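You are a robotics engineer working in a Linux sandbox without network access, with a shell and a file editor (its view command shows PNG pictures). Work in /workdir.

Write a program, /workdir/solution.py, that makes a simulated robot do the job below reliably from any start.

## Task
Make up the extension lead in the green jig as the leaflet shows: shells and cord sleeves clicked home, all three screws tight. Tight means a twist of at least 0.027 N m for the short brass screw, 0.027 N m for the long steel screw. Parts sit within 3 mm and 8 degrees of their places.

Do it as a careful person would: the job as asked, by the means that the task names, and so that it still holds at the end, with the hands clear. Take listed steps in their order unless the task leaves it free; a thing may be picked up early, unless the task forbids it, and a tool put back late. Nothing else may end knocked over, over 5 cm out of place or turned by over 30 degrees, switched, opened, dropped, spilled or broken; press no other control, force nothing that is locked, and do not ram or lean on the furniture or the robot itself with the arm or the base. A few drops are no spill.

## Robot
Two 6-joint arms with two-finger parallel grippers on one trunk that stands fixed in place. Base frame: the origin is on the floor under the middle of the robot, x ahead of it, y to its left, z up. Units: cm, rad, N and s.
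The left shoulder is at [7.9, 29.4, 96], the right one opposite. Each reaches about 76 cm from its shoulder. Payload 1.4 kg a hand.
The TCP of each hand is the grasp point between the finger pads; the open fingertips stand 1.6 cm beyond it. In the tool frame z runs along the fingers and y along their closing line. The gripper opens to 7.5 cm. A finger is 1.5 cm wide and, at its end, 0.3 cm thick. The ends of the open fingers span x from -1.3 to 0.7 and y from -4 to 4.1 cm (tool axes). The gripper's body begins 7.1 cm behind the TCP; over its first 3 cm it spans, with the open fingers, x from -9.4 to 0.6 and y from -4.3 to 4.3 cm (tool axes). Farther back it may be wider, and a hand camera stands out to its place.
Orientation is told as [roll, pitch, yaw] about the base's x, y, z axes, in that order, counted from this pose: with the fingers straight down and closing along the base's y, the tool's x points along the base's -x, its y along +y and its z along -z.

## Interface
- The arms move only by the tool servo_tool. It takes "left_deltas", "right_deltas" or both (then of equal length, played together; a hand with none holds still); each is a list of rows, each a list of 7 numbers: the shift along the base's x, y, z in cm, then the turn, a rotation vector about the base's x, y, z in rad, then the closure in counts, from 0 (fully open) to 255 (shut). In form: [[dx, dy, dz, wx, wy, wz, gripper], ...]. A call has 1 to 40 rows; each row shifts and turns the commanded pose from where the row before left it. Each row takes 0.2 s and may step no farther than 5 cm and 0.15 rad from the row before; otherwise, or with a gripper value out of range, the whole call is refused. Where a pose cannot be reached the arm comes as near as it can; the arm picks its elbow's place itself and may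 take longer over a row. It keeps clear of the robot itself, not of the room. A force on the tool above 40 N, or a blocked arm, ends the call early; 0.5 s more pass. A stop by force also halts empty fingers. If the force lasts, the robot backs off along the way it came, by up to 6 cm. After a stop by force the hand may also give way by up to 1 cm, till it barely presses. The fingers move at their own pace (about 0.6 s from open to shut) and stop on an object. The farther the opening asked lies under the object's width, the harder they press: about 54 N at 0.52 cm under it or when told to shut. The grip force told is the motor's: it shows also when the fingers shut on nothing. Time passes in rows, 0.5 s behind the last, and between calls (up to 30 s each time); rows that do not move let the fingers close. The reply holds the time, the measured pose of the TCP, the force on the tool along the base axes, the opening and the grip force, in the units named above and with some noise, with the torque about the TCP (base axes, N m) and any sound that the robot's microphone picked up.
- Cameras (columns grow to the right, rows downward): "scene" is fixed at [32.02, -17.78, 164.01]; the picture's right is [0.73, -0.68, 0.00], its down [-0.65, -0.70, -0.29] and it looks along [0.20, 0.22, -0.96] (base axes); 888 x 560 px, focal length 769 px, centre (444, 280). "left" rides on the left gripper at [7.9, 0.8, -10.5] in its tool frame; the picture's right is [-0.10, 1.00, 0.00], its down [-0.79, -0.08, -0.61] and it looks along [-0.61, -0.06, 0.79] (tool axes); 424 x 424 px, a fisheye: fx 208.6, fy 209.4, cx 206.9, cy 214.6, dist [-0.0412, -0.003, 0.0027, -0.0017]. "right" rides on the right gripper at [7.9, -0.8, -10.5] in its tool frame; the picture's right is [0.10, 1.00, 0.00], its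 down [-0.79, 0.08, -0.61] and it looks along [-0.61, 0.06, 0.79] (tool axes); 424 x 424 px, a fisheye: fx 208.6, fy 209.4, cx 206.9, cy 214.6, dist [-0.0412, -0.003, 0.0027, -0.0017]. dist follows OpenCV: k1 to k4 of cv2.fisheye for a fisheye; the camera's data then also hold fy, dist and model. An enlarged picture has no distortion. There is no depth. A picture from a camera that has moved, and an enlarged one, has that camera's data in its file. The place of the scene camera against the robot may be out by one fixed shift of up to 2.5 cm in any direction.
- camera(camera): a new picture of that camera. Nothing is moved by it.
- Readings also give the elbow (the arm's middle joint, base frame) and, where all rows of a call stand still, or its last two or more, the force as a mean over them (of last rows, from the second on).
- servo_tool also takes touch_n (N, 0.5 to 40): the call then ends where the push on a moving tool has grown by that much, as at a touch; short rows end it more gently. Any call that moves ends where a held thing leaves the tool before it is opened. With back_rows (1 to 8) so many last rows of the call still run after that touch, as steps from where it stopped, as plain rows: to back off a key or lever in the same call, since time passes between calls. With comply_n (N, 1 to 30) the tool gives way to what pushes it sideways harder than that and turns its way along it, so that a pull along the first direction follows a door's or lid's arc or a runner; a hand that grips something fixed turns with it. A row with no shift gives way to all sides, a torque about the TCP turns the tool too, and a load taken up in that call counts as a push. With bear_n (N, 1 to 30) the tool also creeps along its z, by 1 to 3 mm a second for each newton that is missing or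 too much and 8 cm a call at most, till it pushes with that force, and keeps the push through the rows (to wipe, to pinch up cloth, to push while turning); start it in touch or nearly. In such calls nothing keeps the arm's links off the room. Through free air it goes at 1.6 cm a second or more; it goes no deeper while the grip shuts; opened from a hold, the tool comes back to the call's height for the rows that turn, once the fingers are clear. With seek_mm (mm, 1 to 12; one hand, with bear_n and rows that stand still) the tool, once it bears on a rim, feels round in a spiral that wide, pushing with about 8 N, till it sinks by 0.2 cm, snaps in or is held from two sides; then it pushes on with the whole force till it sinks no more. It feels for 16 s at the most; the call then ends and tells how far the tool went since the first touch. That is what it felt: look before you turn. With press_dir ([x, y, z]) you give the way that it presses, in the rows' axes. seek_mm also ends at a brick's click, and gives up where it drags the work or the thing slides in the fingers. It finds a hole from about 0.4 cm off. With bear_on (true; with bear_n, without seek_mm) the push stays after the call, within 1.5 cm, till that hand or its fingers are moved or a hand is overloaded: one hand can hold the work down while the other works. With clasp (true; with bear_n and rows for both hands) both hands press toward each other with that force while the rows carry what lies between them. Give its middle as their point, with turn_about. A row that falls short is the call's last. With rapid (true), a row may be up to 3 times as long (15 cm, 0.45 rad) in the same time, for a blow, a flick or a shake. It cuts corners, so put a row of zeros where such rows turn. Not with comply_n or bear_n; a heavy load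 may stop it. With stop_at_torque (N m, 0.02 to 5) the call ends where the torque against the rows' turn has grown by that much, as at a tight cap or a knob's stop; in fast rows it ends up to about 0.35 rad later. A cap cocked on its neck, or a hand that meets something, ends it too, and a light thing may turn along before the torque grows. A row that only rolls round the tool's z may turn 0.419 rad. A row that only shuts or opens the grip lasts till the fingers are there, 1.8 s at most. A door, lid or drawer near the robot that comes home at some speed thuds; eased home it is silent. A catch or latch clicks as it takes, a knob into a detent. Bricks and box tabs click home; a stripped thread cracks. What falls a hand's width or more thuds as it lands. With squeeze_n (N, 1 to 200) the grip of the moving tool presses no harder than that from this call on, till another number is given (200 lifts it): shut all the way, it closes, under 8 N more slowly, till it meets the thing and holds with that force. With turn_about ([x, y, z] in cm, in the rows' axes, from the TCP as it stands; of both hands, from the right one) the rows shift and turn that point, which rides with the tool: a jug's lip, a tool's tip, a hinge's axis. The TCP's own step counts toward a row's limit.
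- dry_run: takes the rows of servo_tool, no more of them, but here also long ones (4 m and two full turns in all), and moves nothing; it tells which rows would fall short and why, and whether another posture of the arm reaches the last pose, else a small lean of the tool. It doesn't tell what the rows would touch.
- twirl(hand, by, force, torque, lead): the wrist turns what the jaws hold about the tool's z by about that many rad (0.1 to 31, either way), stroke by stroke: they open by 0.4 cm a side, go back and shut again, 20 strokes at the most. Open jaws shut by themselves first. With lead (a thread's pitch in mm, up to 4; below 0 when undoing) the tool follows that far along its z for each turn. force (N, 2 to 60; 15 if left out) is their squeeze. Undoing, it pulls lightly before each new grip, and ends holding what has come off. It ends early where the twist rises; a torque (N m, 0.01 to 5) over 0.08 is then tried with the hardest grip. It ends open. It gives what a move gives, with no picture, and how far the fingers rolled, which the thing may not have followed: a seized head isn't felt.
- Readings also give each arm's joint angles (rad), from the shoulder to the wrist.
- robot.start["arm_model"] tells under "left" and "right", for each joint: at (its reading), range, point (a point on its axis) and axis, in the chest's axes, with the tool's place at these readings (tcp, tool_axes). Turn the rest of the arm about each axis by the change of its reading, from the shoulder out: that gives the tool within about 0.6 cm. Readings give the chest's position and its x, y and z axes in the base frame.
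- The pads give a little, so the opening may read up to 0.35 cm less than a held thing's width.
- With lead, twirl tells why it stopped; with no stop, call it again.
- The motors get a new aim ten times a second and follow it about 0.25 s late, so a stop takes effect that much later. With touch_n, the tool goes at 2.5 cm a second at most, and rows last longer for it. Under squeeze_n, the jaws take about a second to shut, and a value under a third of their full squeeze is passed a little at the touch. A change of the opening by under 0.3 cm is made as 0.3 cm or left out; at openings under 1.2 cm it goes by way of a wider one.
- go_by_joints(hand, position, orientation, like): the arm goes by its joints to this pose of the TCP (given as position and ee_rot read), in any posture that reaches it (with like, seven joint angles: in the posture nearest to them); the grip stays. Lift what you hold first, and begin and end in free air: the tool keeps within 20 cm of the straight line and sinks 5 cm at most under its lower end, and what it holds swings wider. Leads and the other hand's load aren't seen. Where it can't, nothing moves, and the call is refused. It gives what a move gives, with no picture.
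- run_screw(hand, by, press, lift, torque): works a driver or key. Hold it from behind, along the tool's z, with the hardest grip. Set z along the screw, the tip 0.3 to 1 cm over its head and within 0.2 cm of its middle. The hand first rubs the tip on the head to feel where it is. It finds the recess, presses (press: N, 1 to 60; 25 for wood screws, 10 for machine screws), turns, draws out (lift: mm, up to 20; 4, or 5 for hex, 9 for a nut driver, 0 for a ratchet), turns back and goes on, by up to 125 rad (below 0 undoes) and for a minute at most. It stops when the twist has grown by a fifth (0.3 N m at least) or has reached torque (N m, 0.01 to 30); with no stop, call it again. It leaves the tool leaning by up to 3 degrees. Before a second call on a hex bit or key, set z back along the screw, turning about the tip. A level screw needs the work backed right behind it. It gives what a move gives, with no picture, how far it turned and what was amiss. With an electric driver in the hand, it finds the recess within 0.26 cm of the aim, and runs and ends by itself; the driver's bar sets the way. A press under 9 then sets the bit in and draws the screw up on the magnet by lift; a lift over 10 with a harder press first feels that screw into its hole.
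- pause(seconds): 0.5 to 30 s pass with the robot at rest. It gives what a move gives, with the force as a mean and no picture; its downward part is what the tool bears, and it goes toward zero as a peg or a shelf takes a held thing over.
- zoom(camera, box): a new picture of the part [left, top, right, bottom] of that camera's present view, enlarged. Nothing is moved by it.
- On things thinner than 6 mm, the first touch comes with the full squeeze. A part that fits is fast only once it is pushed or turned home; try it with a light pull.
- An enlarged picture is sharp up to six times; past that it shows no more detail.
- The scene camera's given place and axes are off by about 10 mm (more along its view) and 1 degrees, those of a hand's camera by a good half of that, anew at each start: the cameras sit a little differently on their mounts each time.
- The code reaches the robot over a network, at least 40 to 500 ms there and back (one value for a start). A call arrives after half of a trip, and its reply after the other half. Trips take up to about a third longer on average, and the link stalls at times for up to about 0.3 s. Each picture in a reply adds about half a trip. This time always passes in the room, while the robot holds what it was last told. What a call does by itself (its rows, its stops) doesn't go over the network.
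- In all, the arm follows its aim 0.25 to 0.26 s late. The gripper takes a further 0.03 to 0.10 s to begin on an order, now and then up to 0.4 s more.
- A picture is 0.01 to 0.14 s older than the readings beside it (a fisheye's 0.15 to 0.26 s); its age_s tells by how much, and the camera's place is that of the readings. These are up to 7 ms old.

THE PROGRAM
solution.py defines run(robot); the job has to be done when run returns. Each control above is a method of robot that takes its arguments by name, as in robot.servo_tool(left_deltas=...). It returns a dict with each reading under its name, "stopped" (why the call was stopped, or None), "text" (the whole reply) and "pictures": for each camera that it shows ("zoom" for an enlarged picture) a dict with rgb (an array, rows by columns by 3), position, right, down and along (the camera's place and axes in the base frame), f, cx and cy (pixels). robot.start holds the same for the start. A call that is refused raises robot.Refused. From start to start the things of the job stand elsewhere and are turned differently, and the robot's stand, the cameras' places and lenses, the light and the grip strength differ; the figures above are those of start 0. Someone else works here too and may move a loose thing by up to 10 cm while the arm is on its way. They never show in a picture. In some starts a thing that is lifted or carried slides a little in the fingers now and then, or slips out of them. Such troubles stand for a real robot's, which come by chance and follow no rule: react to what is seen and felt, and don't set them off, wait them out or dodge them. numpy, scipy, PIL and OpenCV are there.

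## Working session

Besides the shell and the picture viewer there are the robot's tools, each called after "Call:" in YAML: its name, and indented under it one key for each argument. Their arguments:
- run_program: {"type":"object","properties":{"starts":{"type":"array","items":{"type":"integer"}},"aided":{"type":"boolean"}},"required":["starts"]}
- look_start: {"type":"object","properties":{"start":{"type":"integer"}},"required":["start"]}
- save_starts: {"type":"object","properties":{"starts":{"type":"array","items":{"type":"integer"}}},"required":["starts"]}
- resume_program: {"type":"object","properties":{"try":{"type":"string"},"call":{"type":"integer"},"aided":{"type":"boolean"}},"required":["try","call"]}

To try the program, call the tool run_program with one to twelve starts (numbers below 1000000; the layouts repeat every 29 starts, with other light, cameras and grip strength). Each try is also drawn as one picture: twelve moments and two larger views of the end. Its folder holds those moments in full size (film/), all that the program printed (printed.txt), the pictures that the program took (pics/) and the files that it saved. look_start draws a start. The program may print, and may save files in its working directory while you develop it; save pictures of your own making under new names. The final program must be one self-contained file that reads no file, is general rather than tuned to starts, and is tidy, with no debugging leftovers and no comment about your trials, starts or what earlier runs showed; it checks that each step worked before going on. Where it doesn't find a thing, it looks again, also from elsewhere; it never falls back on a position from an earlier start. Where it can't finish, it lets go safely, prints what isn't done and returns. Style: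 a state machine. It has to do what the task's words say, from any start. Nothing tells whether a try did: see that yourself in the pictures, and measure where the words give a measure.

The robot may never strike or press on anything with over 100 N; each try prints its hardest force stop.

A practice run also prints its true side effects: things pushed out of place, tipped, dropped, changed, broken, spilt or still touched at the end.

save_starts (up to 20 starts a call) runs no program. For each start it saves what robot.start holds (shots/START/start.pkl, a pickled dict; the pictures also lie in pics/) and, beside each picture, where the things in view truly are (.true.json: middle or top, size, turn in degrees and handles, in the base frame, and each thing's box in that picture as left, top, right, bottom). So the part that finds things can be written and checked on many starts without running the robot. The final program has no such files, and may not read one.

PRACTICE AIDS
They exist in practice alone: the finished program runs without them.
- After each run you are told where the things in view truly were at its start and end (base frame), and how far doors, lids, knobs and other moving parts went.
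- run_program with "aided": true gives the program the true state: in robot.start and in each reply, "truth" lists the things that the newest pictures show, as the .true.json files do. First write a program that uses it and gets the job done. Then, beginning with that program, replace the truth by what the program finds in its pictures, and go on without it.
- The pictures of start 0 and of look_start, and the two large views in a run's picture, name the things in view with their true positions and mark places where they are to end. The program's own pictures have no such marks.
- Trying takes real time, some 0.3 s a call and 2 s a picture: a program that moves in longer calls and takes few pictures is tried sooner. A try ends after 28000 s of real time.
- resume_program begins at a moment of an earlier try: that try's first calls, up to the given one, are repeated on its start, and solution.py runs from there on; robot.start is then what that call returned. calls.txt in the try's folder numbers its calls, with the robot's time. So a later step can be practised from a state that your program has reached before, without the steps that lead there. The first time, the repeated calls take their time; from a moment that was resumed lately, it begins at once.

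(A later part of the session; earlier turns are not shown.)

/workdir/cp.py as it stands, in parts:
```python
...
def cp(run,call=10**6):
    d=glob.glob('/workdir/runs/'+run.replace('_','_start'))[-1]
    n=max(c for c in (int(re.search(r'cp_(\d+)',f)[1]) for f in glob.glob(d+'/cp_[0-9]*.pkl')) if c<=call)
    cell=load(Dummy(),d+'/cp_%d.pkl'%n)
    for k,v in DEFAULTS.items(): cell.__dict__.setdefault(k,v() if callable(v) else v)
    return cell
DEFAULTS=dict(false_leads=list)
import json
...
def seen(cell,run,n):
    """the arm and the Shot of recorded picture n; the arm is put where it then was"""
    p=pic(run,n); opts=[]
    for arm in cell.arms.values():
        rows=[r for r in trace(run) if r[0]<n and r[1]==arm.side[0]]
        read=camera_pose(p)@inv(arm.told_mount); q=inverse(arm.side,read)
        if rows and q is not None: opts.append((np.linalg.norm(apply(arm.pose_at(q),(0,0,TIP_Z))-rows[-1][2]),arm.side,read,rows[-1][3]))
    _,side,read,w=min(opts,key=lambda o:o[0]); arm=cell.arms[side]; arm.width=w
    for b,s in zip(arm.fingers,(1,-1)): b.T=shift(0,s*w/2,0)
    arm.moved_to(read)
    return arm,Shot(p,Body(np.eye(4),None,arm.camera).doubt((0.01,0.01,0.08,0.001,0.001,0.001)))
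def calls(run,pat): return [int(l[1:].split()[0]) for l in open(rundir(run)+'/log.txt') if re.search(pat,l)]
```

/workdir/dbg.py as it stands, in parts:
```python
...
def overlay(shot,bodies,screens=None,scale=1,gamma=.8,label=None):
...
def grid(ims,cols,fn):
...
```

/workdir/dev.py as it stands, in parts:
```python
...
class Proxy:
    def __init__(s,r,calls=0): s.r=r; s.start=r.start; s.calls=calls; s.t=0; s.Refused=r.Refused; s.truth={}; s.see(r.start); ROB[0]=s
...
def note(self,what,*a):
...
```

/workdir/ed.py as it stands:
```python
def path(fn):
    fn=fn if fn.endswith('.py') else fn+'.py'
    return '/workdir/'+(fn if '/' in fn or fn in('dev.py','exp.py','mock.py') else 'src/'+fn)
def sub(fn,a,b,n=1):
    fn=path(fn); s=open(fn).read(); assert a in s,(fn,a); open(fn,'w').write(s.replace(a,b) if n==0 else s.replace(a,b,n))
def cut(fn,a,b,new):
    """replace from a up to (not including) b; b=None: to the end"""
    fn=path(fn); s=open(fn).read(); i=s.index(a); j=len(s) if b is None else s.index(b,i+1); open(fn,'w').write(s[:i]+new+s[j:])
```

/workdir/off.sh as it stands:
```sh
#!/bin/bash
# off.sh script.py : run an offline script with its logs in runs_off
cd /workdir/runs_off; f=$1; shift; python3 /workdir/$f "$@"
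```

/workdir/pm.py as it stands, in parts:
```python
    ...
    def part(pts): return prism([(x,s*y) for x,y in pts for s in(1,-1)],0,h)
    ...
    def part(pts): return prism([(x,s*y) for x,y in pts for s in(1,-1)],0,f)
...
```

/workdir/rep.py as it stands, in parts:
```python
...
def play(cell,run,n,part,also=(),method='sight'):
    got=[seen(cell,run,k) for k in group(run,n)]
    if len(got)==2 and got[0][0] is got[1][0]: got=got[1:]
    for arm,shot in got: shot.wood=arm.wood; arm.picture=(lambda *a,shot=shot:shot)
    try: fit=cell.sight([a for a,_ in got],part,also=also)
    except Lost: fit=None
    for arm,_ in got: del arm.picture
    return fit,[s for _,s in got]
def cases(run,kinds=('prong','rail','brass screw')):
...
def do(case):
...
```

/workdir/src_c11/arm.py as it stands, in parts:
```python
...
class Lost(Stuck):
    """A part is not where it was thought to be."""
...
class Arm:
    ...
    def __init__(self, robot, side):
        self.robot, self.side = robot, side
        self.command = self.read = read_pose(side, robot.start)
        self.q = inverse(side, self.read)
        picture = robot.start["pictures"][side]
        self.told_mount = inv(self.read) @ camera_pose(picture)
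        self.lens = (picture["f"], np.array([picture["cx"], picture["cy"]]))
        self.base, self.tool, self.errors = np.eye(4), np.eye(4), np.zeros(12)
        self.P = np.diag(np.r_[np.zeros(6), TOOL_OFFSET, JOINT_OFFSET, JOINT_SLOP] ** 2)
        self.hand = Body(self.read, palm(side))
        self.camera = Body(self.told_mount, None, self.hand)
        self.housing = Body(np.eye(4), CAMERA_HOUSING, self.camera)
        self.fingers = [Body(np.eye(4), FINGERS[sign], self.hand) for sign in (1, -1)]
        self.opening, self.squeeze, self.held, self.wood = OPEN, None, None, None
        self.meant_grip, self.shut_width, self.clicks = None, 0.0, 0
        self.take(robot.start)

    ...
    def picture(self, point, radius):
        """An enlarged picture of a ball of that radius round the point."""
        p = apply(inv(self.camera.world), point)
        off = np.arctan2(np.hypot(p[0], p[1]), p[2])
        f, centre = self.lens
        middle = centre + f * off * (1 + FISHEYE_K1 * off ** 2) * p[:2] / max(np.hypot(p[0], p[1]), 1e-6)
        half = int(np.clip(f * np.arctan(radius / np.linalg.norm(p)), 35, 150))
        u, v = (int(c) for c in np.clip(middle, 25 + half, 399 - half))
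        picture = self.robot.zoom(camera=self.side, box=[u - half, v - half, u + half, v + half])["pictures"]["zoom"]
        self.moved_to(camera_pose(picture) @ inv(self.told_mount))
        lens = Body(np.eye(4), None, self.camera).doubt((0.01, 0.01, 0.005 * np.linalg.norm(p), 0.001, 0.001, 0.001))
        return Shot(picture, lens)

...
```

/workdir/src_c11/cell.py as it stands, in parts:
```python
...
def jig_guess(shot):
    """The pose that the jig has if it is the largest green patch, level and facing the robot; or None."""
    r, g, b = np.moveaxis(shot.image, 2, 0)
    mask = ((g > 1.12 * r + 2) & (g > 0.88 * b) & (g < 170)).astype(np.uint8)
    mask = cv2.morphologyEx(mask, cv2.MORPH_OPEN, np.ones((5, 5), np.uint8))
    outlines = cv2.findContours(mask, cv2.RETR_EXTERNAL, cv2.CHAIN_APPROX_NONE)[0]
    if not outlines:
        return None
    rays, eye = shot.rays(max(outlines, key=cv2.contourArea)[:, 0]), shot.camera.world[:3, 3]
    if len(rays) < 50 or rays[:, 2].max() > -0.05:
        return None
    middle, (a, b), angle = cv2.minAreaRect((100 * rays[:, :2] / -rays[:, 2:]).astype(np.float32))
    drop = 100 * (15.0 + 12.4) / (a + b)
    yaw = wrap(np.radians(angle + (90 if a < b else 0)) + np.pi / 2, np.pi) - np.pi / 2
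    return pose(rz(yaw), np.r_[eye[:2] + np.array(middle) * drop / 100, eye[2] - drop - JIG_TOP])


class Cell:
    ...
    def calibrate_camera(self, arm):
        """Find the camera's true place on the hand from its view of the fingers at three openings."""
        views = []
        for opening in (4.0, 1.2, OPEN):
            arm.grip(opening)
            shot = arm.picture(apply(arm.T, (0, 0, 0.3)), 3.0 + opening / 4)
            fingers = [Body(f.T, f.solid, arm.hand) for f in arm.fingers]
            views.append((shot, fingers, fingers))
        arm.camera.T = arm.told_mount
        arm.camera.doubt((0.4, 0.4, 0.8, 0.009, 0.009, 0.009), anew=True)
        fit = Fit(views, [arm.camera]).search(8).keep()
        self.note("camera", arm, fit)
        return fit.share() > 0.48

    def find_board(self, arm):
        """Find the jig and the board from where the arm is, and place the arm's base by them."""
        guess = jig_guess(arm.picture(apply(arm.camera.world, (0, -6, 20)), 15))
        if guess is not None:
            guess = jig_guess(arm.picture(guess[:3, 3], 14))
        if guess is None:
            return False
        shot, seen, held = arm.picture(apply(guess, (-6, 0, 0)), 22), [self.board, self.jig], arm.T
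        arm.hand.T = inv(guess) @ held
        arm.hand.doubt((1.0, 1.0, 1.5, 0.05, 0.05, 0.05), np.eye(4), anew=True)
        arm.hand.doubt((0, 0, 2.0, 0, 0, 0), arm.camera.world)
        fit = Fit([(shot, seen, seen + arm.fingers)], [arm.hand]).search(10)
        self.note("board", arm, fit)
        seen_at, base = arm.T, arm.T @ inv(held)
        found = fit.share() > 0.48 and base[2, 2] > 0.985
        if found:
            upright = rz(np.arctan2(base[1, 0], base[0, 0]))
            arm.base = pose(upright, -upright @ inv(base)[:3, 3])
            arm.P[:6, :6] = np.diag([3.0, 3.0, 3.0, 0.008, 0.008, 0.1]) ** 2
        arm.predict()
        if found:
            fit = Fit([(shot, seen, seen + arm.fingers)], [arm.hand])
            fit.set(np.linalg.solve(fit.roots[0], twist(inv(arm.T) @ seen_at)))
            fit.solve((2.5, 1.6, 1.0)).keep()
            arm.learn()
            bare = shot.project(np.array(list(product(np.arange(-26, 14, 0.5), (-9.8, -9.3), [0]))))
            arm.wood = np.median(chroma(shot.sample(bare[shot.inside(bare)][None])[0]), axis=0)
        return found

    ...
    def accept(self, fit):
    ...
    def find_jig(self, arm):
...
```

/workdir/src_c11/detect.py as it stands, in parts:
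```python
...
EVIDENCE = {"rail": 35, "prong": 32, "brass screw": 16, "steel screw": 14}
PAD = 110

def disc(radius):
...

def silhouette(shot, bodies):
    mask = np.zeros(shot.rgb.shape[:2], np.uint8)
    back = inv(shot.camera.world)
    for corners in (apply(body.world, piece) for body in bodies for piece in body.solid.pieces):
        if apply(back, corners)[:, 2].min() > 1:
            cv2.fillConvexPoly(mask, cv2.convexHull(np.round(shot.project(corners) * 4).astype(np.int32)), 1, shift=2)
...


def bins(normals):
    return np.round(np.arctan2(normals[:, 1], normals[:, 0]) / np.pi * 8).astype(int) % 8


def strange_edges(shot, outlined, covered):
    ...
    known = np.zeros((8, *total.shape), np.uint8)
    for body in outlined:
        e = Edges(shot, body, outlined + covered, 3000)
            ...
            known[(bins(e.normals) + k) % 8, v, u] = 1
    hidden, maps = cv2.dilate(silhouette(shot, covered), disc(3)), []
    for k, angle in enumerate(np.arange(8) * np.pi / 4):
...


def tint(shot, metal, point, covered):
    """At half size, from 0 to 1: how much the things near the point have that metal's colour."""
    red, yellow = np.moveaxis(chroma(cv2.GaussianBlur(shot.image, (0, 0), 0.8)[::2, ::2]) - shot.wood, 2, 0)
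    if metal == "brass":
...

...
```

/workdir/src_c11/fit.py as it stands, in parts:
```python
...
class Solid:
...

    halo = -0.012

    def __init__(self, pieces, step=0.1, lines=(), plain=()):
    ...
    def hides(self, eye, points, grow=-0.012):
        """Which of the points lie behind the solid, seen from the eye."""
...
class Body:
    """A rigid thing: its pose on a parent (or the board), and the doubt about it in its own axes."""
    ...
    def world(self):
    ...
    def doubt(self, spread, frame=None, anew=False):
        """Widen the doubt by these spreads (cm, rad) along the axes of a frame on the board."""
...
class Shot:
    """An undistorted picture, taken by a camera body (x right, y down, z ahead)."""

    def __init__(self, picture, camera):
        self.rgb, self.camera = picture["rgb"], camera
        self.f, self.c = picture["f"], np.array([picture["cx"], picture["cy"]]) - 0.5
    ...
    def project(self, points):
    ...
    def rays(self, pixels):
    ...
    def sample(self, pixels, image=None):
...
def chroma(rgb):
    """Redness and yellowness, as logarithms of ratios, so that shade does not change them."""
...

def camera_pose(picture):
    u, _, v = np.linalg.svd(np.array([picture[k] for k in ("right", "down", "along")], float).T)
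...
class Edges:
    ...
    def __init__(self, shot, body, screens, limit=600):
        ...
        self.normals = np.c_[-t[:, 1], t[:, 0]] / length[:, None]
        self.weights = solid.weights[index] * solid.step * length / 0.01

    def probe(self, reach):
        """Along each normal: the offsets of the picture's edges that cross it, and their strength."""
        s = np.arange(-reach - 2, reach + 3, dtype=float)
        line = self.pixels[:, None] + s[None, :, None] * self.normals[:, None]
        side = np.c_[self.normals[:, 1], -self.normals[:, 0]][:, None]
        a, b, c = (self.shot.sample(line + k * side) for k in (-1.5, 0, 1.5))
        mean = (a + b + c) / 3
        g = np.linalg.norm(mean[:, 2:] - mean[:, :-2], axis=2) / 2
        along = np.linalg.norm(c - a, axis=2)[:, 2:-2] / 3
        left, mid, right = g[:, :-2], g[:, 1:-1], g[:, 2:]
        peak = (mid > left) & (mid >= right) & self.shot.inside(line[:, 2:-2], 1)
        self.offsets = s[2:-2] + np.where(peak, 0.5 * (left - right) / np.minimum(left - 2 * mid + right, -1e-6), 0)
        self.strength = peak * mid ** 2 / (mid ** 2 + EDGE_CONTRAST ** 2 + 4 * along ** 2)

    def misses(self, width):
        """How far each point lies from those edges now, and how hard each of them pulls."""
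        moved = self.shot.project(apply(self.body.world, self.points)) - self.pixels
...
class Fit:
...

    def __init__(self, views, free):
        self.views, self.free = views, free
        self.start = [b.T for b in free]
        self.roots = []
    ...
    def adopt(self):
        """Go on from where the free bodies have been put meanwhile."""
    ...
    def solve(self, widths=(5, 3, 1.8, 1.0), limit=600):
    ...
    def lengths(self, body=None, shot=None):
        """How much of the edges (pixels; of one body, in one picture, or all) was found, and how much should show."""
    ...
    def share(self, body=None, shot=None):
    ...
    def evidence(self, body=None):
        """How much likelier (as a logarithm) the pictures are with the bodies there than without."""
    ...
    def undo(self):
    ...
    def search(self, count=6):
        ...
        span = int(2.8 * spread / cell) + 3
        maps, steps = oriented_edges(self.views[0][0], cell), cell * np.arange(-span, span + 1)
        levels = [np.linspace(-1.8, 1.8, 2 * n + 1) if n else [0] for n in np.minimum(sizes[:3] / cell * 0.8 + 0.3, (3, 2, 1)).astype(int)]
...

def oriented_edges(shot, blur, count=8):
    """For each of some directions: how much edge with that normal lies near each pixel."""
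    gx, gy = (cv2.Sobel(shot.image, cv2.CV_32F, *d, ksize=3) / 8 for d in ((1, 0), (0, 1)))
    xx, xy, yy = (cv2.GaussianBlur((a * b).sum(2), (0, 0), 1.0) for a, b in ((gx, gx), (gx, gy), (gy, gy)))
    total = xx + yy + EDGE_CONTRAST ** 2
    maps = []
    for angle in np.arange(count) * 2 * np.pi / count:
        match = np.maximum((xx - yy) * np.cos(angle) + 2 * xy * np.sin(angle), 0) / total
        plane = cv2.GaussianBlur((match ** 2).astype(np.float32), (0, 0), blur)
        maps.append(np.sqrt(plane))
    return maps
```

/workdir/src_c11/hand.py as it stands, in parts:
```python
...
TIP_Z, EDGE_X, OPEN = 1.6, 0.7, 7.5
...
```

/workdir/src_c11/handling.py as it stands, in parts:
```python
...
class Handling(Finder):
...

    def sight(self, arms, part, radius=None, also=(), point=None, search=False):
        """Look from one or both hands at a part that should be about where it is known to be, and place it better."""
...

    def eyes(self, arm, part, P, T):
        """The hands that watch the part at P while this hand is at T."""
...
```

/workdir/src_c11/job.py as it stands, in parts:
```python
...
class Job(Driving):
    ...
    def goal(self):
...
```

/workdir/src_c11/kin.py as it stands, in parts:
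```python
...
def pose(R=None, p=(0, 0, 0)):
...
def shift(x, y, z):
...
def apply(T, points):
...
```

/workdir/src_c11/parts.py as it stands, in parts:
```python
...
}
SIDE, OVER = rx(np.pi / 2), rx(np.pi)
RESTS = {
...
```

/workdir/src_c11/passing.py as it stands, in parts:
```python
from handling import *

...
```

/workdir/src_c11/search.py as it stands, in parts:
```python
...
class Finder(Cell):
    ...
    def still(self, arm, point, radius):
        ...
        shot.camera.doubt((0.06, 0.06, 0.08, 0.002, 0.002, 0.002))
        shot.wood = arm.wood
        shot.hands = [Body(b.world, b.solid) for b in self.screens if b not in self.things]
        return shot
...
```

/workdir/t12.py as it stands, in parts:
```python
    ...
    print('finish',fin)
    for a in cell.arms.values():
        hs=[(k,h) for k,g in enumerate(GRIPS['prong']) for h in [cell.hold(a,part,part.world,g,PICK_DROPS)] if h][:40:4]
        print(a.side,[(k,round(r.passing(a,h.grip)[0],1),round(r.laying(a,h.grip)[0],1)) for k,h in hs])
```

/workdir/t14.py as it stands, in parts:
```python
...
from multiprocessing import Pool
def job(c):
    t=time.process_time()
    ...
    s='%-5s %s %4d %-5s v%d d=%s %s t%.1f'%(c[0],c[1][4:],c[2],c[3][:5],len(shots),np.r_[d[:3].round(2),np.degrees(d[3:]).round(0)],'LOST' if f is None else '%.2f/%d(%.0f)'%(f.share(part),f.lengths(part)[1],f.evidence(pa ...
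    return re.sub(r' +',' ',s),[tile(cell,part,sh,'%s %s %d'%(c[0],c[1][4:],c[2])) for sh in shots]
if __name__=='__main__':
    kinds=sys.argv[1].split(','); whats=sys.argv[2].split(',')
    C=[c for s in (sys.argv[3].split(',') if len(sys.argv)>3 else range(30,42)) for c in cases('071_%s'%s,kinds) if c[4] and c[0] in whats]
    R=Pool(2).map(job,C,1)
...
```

```bash
cd /workdir; python3 - <<'E'
from ed import *
# --- colour cast from the fingers
sub('fit','''    def __init__(self, picture, camera):
        self.rgb, self.camera = picture["rgb"], camera''','''    def __init__(self, picture, camera, cast):
        self.rgb, self.camera, self.cast = picture["rgb"], camera, cast''')
sub('fit','''"""An undistorted picture, taken by a camera body (x right, y down, z ahead)."""''','''"""An undistorted picture, taken by a camera body (x right, y down, z ahead) in which grey has the cast's chroma."""''')
sub('fit','''    halo = -0.012
''','''    halo, brass = -0.012, False
''')
sub('fit','''        self.weights = solid.weights[index] * solid.step * length / 0.01

''','''        self.weights = solid.weights[index] * solid.step * length / 0.01
        if solid.brass:
            eye, reach = shot.camera.world[:3, 3], 2 * np.linalg.norm(body.middle - shot.camera.world[:3, 3])
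            self.sides = [solid.hides(apply(inv(T), eye), apply(inv(T), eye + reach * shot.rays(self.pixels + k * self.normals)), 0) for k in (-3, 3)]

    def brassy(self, colours):
        """How well the colours on the two sides of each place along the normals suit an edge of a brass part."""
        yellow = cv2.blur(chroma(colours)[..., 1] - self.shot.cast[1], (3, 1))
        before, after = np.pad(yellow, ((0, 0), (1, 0)), "edge")[:, :-5], np.pad(yellow, ((0, 0), (0, 1)), "edge")[:, 5:]
        first, second = (side[:, None] for side in self.sides)
        inside = np.where(first == second, np.minimum(before, after), np.where(first, before, after))
        step = np.where(first == second, 0.1, np.where(first, 1, -1) * (before - after))
        return np.clip((inside - 0.14) / 0.18, 0.05, 1) * np.clip(0.25 + step / 0.1, 0.1, 1)

''')
sub('fit','''        self.strength = peak * mid ** 2 / (mid ** 2 + EDGE_CONTRAST ** 2 + 4 * along ** 2)
''','''        self.strength = peak * mid ** 2 / (mid ** 2 + EDGE_CONTRAST ** 2 + 4 * along ** 2)
        if self.body.solid.brass:
            self.strength *= self.brassy(mean)
''')
sub('parts','SIDE, OVER = ','''for name in ("prong", "rail", "brass screw"):
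    SOLIDS[name].brass = True
SIDE, OVER = ''')
sub('arm','self.opening, self.squeeze, self.held, self.wood = OPEN, None, None, None','self.opening, self.squeeze, self.held, self.cast = OPEN, None, None, np.zeros(2)')
sub('arm','return Shot(picture, lens)','return Shot(picture, lens, self.cast)')
sub('search','''        shot.wood = arm.wood
''','')
sub('detect','[::2, ::2]) - shot.wood, 2, 0)','[::2, ::2]) - shot.cast - WOOD, 2, 0)')
sub('detect','PAD = 110','WOOD, PAD = (0.16, 0.32), 110')
sub('cell','''            bare = shot.project(np.array(list(product(np.arange(-26, 14, 0.5), (-9.8, -9.3), [0]))))
            arm.wood = np.median(chroma(shot.sample(bare[shot.inside(bare)][None])[0]), axis=0)
''','')
sub('cell','''        self.note("camera", arm, fit)
''','''        self.note("camera", arm, fit)
        arm.cast = np.median(chroma(np.vstack([shot.image[silhouette(shot, fingers) > 0] for shot, fingers, _ in views])), axis=0)
''')
sub('cell','''    r, g, b = np.moveaxis(shot.image, 2, 0)
    mask = ((g > 1.12 * r + 2) & (g > 0.88 * b) & (g < 170)).astype(np.uint8)
''','''    red, yellow = np.moveaxis(chroma(shot.image) - shot.cast, 2, 0)
    mask = ((red < -0.16) & (np.abs(yellow) < 0.17) & (shot.image[..., 1] < 190)).astype(np.uint8)
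''')
s=open('src/detect.py').read(); i=s.index('def silhouette'); j=s.index('def bins'); sil=s[i:j]; open('src/detect.py','w').write(s[:i]+s[j:])
sub('fit','def camera_pose(picture):',sil+'def camera_pose(picture):')
sub('./cp.py',"    return cell\n","    for a in cell.arms.values():\n        if 'cast' not in a.__dict__: a.cast=CAST.get((run,a.side),(a.wood if a.wood is not None else np.array([.26,.4]))-(0.16,0.32))\n    return cell\nCAST={('071_34','left'):np.array([.19,.11]),('071_34','right'):np.array([.21,.14])}\n")
sub('./cp.py',"0.001,0.001,0.001)))","0.001,0.001,0.001)),arm.cast)")
sub('./rep.py',"shot.wood=arm.wood; ","")
E
grep -n 'wood\|Shot(' src/*.py dev.py dbg.py exp.py | cut -c1-120; grep -n 'def load' -A8 dev.py | cut -c1-200; grep -n 'class Pk' -A8 dev.py | cut -c1-200
cat > t17.py <<'E'
from rep import *
ims=[]
for run,n in (('071_35',304),('071_35',303),('071_35',340),('071_40',456),('071_37',360),('071_37',359),('071_31',367),('071_30',488)):
    cell=cp(run,n); arm,shot=seen(cell,run,n); y=chroma(shot.image)[...,1]-shot.cast[1]
    ims+=[cv2.resize(x[50:-50,50:-50],(300,300)) for x in (shot.rgb,cv2.applyColorMap(np.clip((y+.1)*300,0,255).astype(np.uint8),cv2.COLORMAP_TURBO)[...,::-1])]
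grid(ims,4,'/workdir/pics/a.png')
E
./off.sh t17.py
```

```text
src/arm.py:177:        return Shot(picture, lens, self.cast)
dev.py:76:    return [(Shot(p,Body(T)),seen,scr) for p,T,seen,scr in U(open(fn,'rb')).load()]
77:def load(robot,fn):
78-    px=Proxy(robot)
79-    class U(pickle.Unpickler):
80-        def persistent_load(s,i): return px if i=='robot' else SOLIDS[i[2:]] if i[0]=='S' else FINGERS[int(i[2:])]
81-    obj,px.calls=U(open(fn,'rb')).load(); return obj
82-
83-TR=None
84-_send=Arm.send
85-def send(self,commands,**o):
63:class Pk(pickle.Pickler):
64-    def persistent_id(s,o):
65-        if isinstance(o,Proxy): return 'robot'
66-        if isinstance(o,Solid):
67-            for k,v in SOLIDS.items():
68-                if v is o: return 'S:'+k
69-            for k,v in FINGERS.items():
70-                if v is o: return 'F:%d'%k
71-def save(obj,name,say=True):
```

View /workdir/pics/a.png

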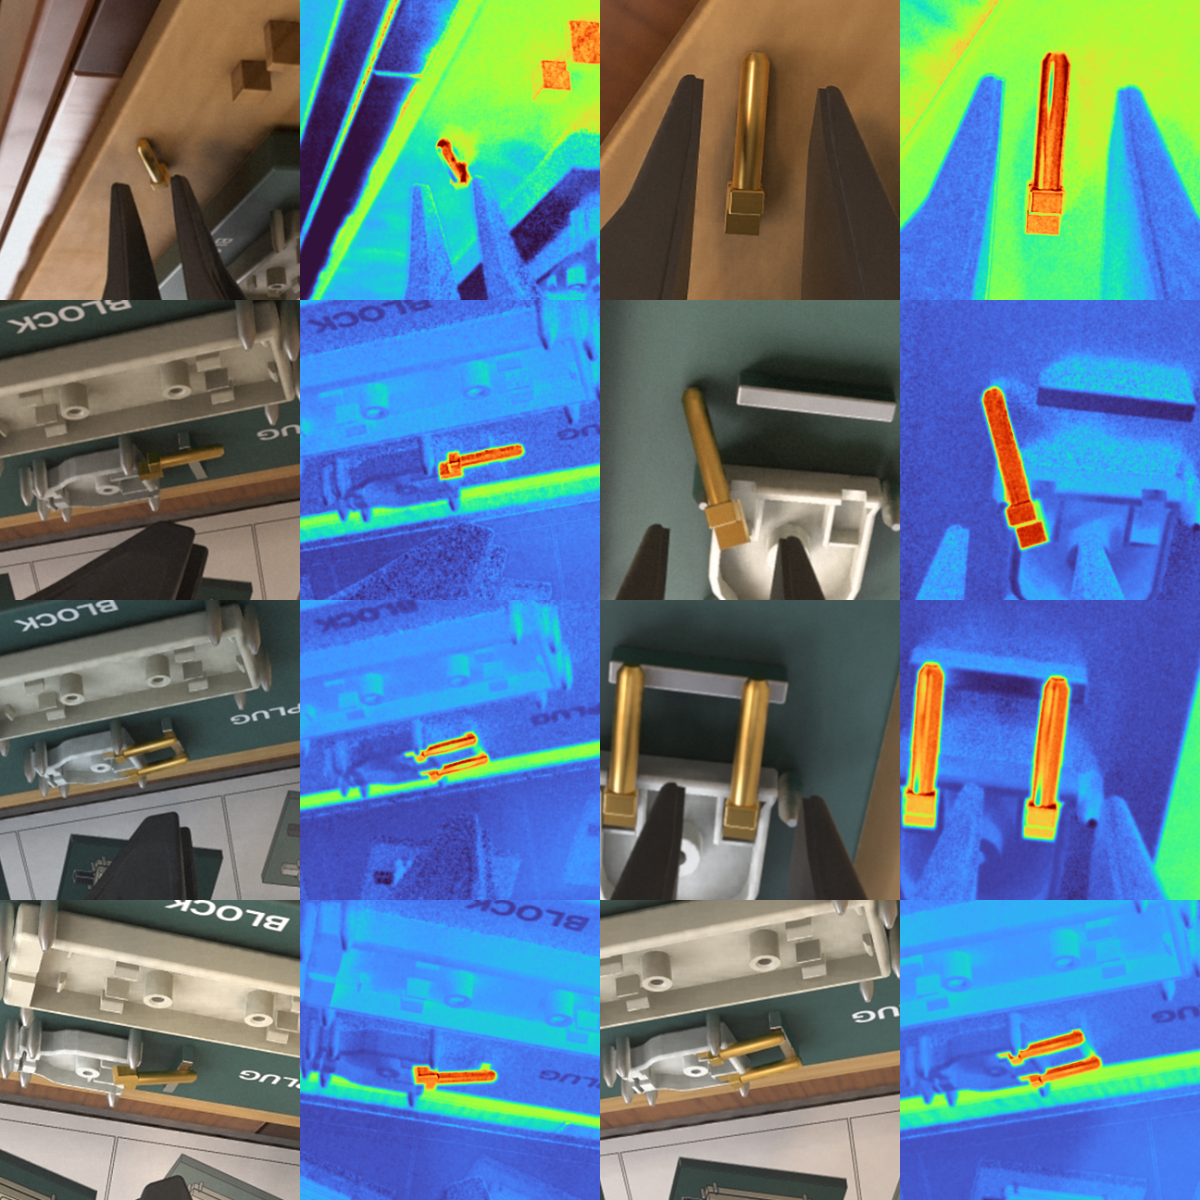

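```bash
cd /workdir; python3 - <<'E'
from ed import *
sub('fit','''        maps, steps = oriented_edges(self.views[0][0], cell), cell''','''        shot, seen, _ = self.views[0]
        image = 250 * np.clip(chroma(shot.image)[..., 1:] - shot.cast[1], 0.2, 0.6) if all(body.solid.brass for body in seen) else shot.image
        maps, steps = oriented_edges(image.astype(np.float32), cell), cell''')
sub('fit','''def oriented_edges(shot, blur, count=8):
    """For each of some directions: how much edge with that normal lies near each pixel."""
    gx, gy = (cv2.Sobel(shot.image, cv2.CV_32F, *d, ksize=3) / 8 for d in ((1, 0), (0, 1)))
    xx, xy, yy = (cv2.GaussianBlur((a * b).sum(2), (0, 0), 1.0) for a, b in ((gx, gx), (gx, gy), (gy, gy)))
    total = xx + yy + EDGE_CONTRAST ** 2
    maps = []
    for angle in np.arange(count) * 2 * np.pi / count:
        match = np.maximum((xx - yy) * np.cos(angle) + 2 * xy * np.sin(angle), 0) / total
        plane = cv2.GaussianBlur((match ** 2).astype(np.float32), (0, 0), blur)
        maps.append(np.sqrt(plane))
    return maps''','''def edge_planes(image, floor):
    """For each of eight directions, from 0 to 1: how much of an edge with that normal there is at each pixel."""
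    gx, gy = (np.atleast_3d(cv2.Sobel(image, cv2.CV_32F, *d, ksize=3)) / 8 for d in ((1, 0), (0, 1)))
    xx, xy, yy = (cv2.GaussianBlur((a * b).sum(2), (0, 0), 1.0) for a, b in ((gx, gx), (gx, gy), (gy, gy)))
    total = xx + yy + floor
    return [(np.maximum((xx - yy) * np.cos(angle) + 2 * xy * np.sin(angle), 0) / total).astype(np.float32) ** 2 for angle in np.arange(8) * np.pi / 4]''')
sub('fit','''        maps, steps = oriented_edges(image.astype(np.float32), cell), cell''','''        maps = [np.sqrt(cv2.GaussianBlur(plane, (0, 0), cell)) for plane in edge_planes(image.astype(np.float32), EDGE_CONTRAST ** 2)]
        steps = cell''')
cut('detect','''    gx, gy = (cv2.Sobel(shot.image''','''    for body in outlined''','''    known = np.zeros((8, *shot.rgb.shape[:2]), np.uint8)
''')
cut('detect','''    hidden, maps = cv2.dilate(silhouette(shot, covered), disc(3)), []''','''

def tint''','''    hidden = cv2.dilate(silhouette(shot, covered), disc(3))
    planes = [np.where(cv2.dilate(mask, disc(3)) | hidden, 0.03, plane) for mask, plane in zip(known, edge_planes(shot.image, 2 * EDGE_CONTRAST ** 2))]
    return [np.sqrt(cv2.GaussianBlur(plane, (0, 0), 2.0)[::2, ::2]) for plane in planes]
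''')
cut('handling','    def sight(','    def eyes(','''    def unsettle(self, part):
        """Allow for a part having been knocked, or having slid between the fingers."""
        holder = next((arm for arm in self.arms.values() if arm.held is part), None)
        if holder is None:
            part.doubt((0.4, 0.4, 0.12, 0.03, 0.03, 0.15), pose(None, part.middle))
        else:
            part.doubt((0.3, 0.02, 0.3, 0.02, 0.2, 0.02), holder.T @ shift(0, 0, 1))
        if part.kind == "prong":
            part.doubt((0, 0, 0, 0.2, 0.05, 0), part.world @ shift(0, 0, 0.15))

    def outbid(self, part, shots):
        """Search widely round a part; if another pose suits the pictures clearly better, leave it there, in doubt."""
        T, cov, views = part.T, part.cov, [(shot, [part], self.screens) for _, shot in shots]
        self.unsettle(part)
        bids = [(Fit(views, [part]).solve((1.6, 1.0)).evidence() + 4, T)]
        for order in (views, views[::-1])[:len(views)]:
            part.T = T
            fit = Fit(order, [part]).search(4)
            bids.append((fit.evidence() - 0.4 * fit.u @ fit.u, part.T))
        part.T = max(bids, key=lambda bid: bid[0])[1]
        if part.T is T:
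            part.cov = cov
        return part.T is not T

    def sight(self, arms, part, radius=None, also=(), point=None, search=False):
        """Look from one or both hands at a part that should be about where it is known to be, and place it better."""
        point, radius = part.middle if point is None else point, radius or part.solid.radius + 1.5
        shots, before = [(arm, arm.picture(point, radius)) for arm in arms], (part.T, part.cov)
        held = any(arm.held is part for arm in self.arms.values())
        for attempt, search in enumerate((search, True)):
            fit = self.fit(shots, [part, *also], search)
            if attempt == 0 and fit.lengths(self.jig)[1] > 250 and fit.share(self.jig) < 0.28:
                fit.undo()
                self.find_jig(arms[-1])
                fit = self.fit(shots, [part, *also], search)
            if len(shots) > 1 and fit.share(None, shots[1][1]) < 0.35:
                fit.undo()
                shots = shots[:1]
                fit = self.fit(shots, [part, *also], search)
            if part.solid.brass and self.outbid(part, shots):
                fit.start[0] = part.T
                fit = Fit(fit.views, fit.free, fit.start).adopt().solve((2.5, 1.6, 1.0))
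                self.note("outbid", shots[0][0], fit)
            if fit.share() > 0.33 and fit.evidence(part) > (-1.5 if held else 4):
                self.accept(fit)
                return fit
            fit.undo()
            self.unsettle(part)
        part.T, part.cov = before
        raise Lost("the %s is not where it was" % part.kind)

''')
sub('fit','''    def __init__(self, views, free):
        self.views, self.free = views, free
        self.start = [b.T for b in free]''','''    def __init__(self, views, free, start=None):
        self.views, self.free = views, free
        self.start = start or [b.T for b in free]''')
sub('./dev.py','Shot(p,Body(T))','Shot(p,Body(T),np.array([.08,.08]))')
sub('./t14.py',"for sh in shots]","for sh in shots[:NV]]")
sub('./t14.py',"def job(c)","NV=int(os.environ.get('NV',2))\ndef job(c)")
E
time ./off.sh t14.py prong check 2>&1 | grep -v '^ \|^$' | cut -c1-90
```

```text
check 30 379 prong v2 d=[ 0.02 -0.03 -0.02 3. -4. 1. ] 0.55/850(42) t3.4
check 30 488 prong v2 d=[-0.03 -0.04 -0.03 2. -5. 2. ] 0.51/708(36) t2.8
check 31 367 prong v2 d=[ -0.12 0.17 0.12 2. -10. 2. ] 0.38/826(19) t3.1
check 33 296 prong v2 d=[ 0.07 -0.01 -0.03 1. -4. 1. ] 0.48/800(32) t2.1
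check 35 340 prong v2 d=[-0.92 -0.22 -0.12 -1. -4. -8. ] 0.36/903(17) t2.7
check 35 451 prong v2 d=[ 0.1 -0.04 -0.05 2. -5. 0. ] 0.51/819(37) t3.0
check 36 415 prong v2 d=[ 0.05 -0.05 -0.06 2. -5. 1. ] 0.57/862(49) t3.1
check 36 511 prong v2 d=[ 0.07 -0.04 -0.06 4. -5. 2. ] 0.53/876(44) t2.5
check 37 313 prong v2 d=[ 0.01 -0.02 -0.03 -2. -4. -0. ] 0.49/840(34) t4.1
check 37 360 prong v2 d=[-0.02 -0.05 -0.02 1. -6. 1. ] 0.50/797(34) t2.7
check 37 411 prong v2 d=[ 0. -0.03 -0.04 2. -5. -0. ] 0.52/844(39) t3.3
check 071_38 354 ERR dir/cp.py", line 41, in seen
ValueError: min() iterable argument is empty
check 39 310 prong v2 d=[-0. -0. 0. -4. -4. 0.] 0.41/814(22) t3.4
check 39 376 prong v2 d=[ 0.25 -0.07 0.26 7. -2. 1. ] 0.34/910(12) t3.8
check 39 443 prong v2 d=[ 0.04 0.03 -0.02 3. -5. -0. ] 0.51/677(35) t2.5
check 40 456 prong v1 d=[ 0.07 -0.65 -0.04 -9. 1. 17. ] 0.56/434(25) t1.4
check 40 654 prong v2 d=[ 0.01 0.02 -0.01 1. -4. -1. ] 0.51/811(36) t2.1
real	0m28.463s
user	0m50.698s
sys	0m0.726s
```

View /workdir/pics/a.png

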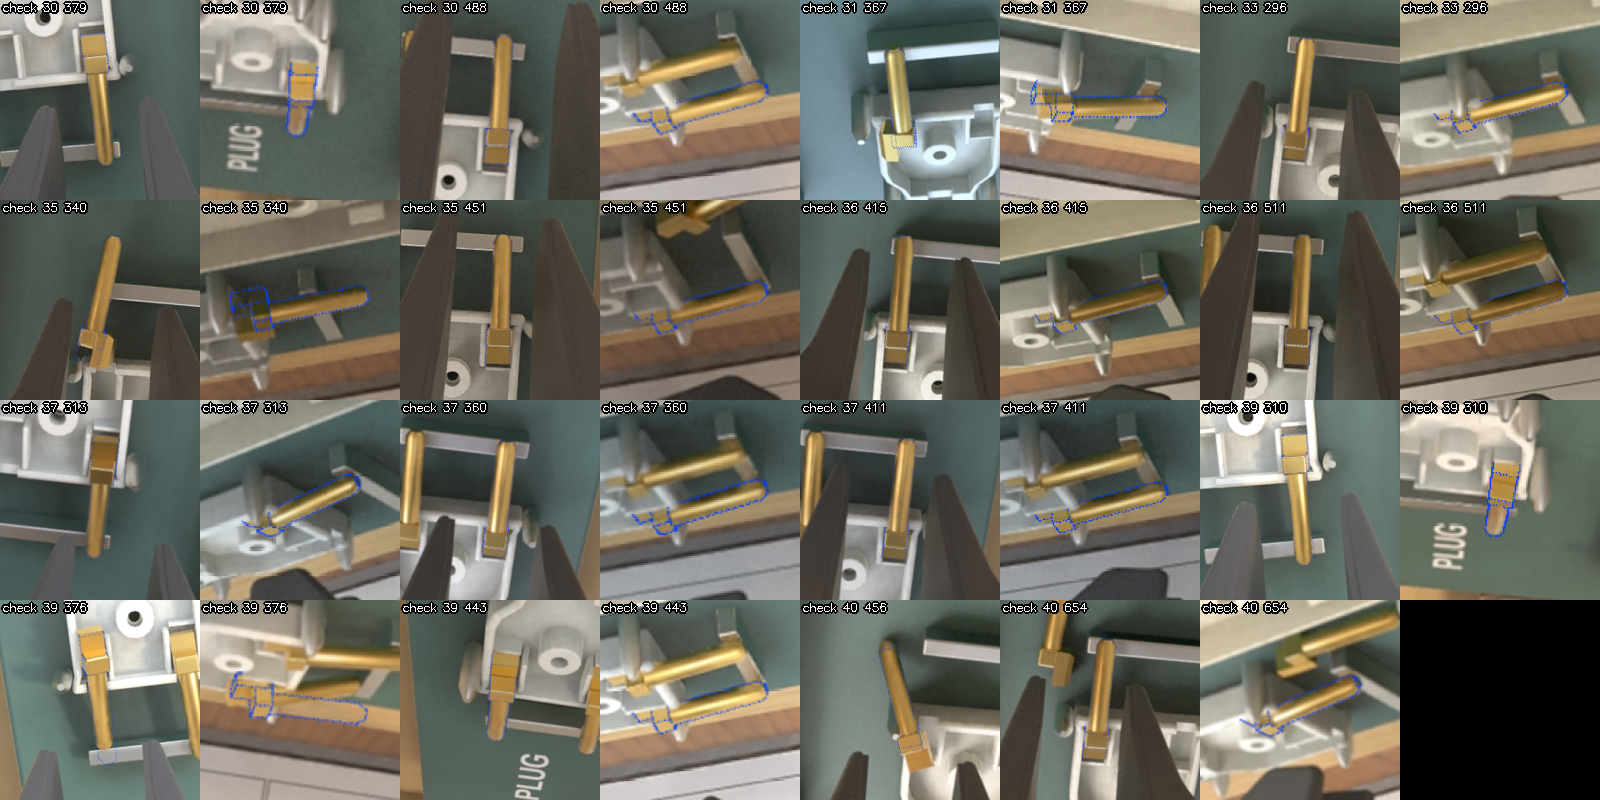

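```bash
cd /workdir; sed -i "s/C=\[c for s in/C=[c for s in/; s/if c\[4\] and c\[0\] in whats\]/if c[4] and c[0] in whats and not (c[0]=='put' and c[5]!='SEAT')]/" t14.py; time ./off.sh t14.py prong put 2>&1 | grep -v '^ \|^$' | cut -c1-90
```

```text
put 30 351 prong v2 d=[ 0.09 0.03 0.06 1. -0. -0. ] 0.65/582(48) t4.5
put 30 454 prong v2 d=[-0.06 0.02 0.08 1. -1. -1. ] 0.48/200(12) t3.0
put 31 334 prong v2 d=[ 0.16 -0.02 -0.15 -1. 2. 0. ] 0.26/387(1) t3.4
put 33 281 prong v2 d=[ 0.02 0. -0.03 1. 1. -1. ] 0.42/283(12) t3.0
put 35 315 prong v2 d=[-0.4 0. -0.01 7. -7. 0. ] 0.59/372(29) t3.1
put 35 426 prong v2 d=[-0.07 0.01 -0.08 -0. 2. -0. ] 0.42/216(10) t2.8
put 36 386 prong v2 d=[ 0.11 0.02 0.02 1. 2. -1. ] 0.39/280(9) t2.6
put 36 495 prong v2 d=[-0.08 0.02 -0.12 0. -1. -0. ] 0.58/269(22) t2.9
put 37 291 prong v2 d=[ 0.02 -0.03 -0.07 -3. -2. -0. ] 0.56/601(37) t2.8
put 37 335 prong v2 d=[-0.06 0.02 -0.04 -0. 1. -0. ] 0.44/264(13) t3.0
put 37 389 prong v2 d=[ 0.08 0.01 -0.04 -0. 1. -0. ] 0.46/240(13) t2.9
put 071_38 323 ERR dir/cp.py", line 41, in seen
ValueError: min() iterable argument is empty
put 39 292 prong v2 d=[-0.04 0.03 0.02 -1. 0. 0. ] 0.57/570(38) t3.5
put 39 334 prong v2 d=[ 0.22 0.04 -0.12 5. 3. -1. ] 0.57/718(43) t3.2
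put 39 413 prong v2 d=[-0.08 -0.04 -0.09 -4. -2. -0. ] 0.52/649(36) t3.6
put 40 423 prong v1 d=[-0.07 0.04 -0. -1. 2. -0. ] 0.22/113(-1) t1.0
put 40 505 prong v2 d=[ -0.25 -0.19 -0.23 -57. 6. 5. ] 0.54/668(40) t3.7
put 40 623 prong v2 d=[ 0.05 0.05 -0.02 -0. -0. 0. ] 0.50/266(17) t2.9
real	0m31.306s
user	0m56.975s
sys	0m0.503s
```

View /workdir/pics/a.png

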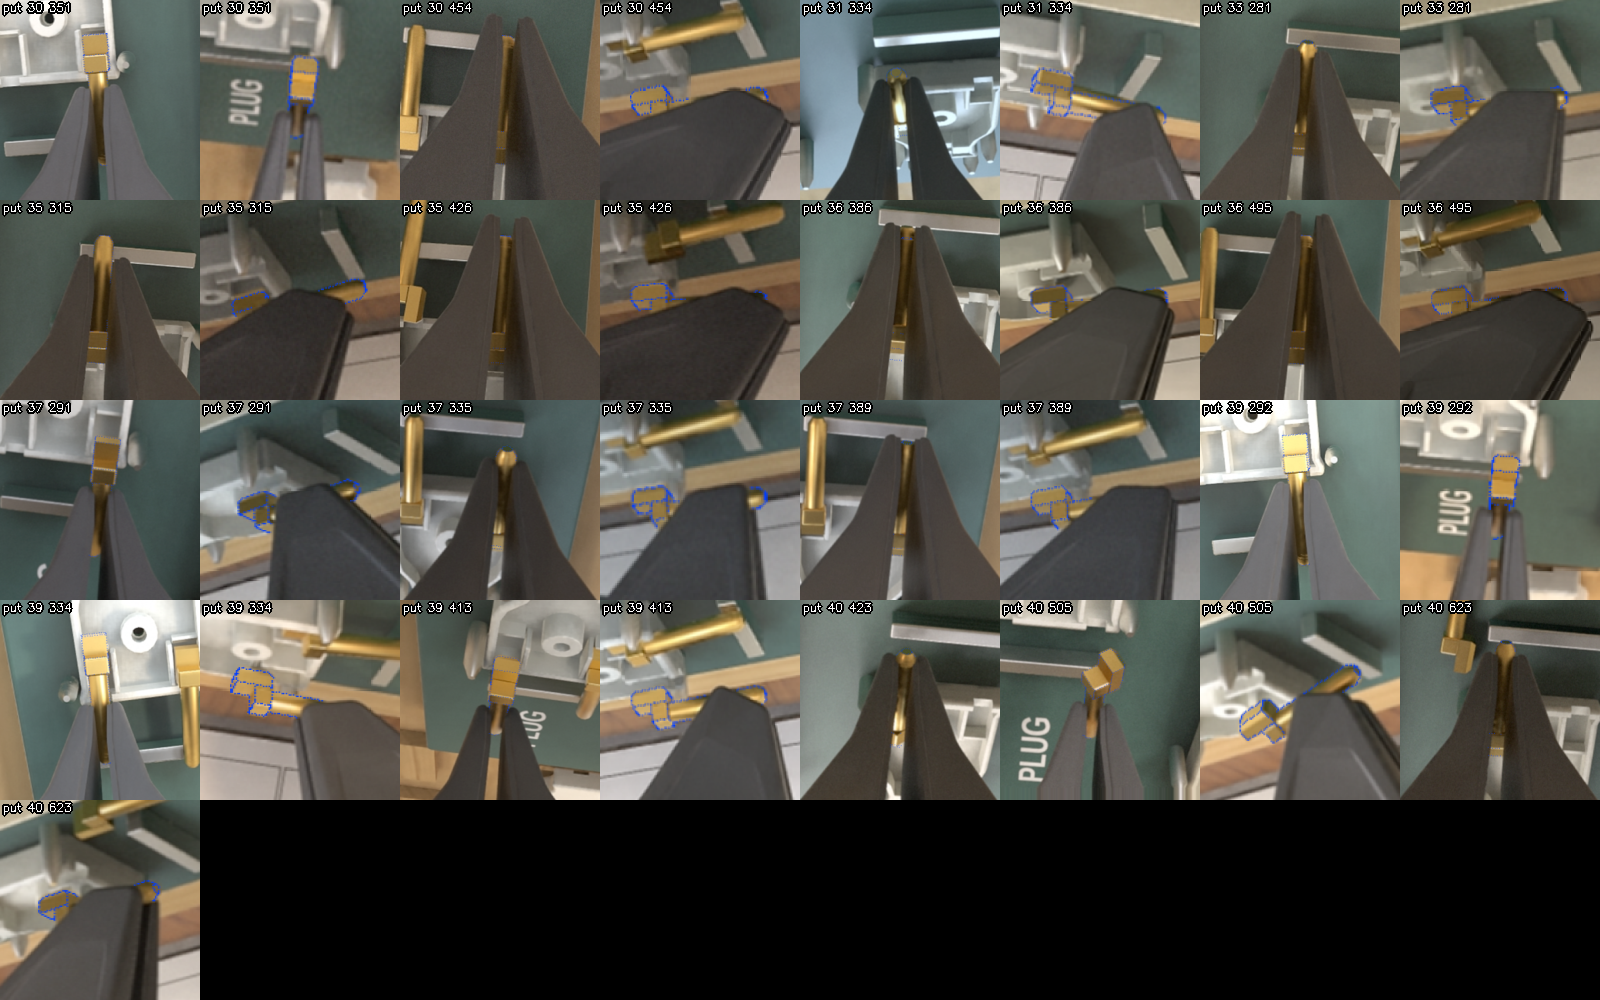

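```bash
cd /workdir; cat > t18.py <<'E'
from rep import *
c=[c for c in cases('071_31',['prong']) if c[0]=='put' and c[2]==334][0]
cell,part,d,res,shots=do(c); print(c[4],d.round(2))
ims=[overlay(s,[part]+cell.holder.fingers+[cell.goal().onto],cell.screens,2)[150:700,150:700] for s in shots]
grid(ims,2,'/workdir/pics/a.png')
E
./off.sh t18.py; awk '{n=substr($1,2)+0} n>=305 && n<=366' runs/071_start31/log.txt | grep -E 'look|shut|PICK r|PICK l|put|PUT' | cut -c1-200
```

```text
[340, 348] [ 0.16 -0.02 -0.15 -0.01  0.04  0.  ]
[309 735s] look #81 l 0.62/0.64 u2=25 jig:0.69/3548(130) white_lower:0.63/4047(116) f:0.31/266(4) f:0.37/233(7) | w:-0.01,-0.02,0.02,-0.1,-0.4,-1.1 j:-0.08,-0.04,0.00,0.0,0.0,0.1 h:0.05,-0.02,0.16,0.0
[309 735s] PICK left tilt=[-34.   1.] x=[ 0.1 -0.8] open=1.50 cost=0.00 gT=[-0.81  0.    1.69] w=0.40 drop=0.00 [-13.67 -12.34  -0.74   9.04  -6.76  95.75]
[315 758s] look #82 l 0.37/0.62 u2=37 prong:0.55/793(43) jig:0.74/389(37) f:0.75/128(17) f:0.80/333(37) | p:-0.04,0.06,-0.04,-0.5,-1.1,-1.0 h:-0.00,-0.04,-0.06,0.1,-0.1,0.9 h:0.03,-0.04,-0.07,0.1,0.0,
[319 762s] look #83 l 0.42/0.63 u2=24 prong:0.51/773(38) jig:0.72/346(33) f:0.87/159(25) f:0.81/366(41) | p:0.01,0.00,0.01,0.2,0.2,0.3 h:-0.02,0.01,0.01,-0.0,-0.1,-0.1 h:0.01,-0.00,-0.00,0.0,-0.0,0.0
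[332 782s] shut [ 0.035 -0.036  0.072  0.001 -0.003  0.002] 0.29 0.4 16.4
[334 787s] PUT left tilt=[-24.  -0.] x=[-0.9  0. ] open=1.50 cost=0.39 gT=[-0.81  0.    1.69] w=0.40 drop=0.00 [-2.25 -0.95  0.55  0.    0.    0.  ]
[340 807s] look #84 l 0.60/0.51 u2=33 jig:0.67/2740(114) white_lower:0.54/3352(83) prong:0.37/387(11) f:0.76/195(24) f:0.60/402(27) | p:0.16,-0.03,-0.14,-0.1,1.3,-0.2 w:0.00,-0.00,-0.00,-0.1,-0.1,0.1 
[348 817s] look #85 l 0.59/0.52 u2=40 jig:0.64/2739(107) white_lower:0.54/3158(83) prong:0.31/385(6) f:0.81/189(26) f:0.65/392(30) | p:0.01,-0.00,0.01,-0.7,-0.5,-0.1 w:0.00,0.00,-0.00,0.0,0.0,0.0 h:0.
[362 837s] put (array([-0.099, -0.032, -0.119]), array([-0.005,  0.004, -0.003])) [0.305 0.18  2.401]
```

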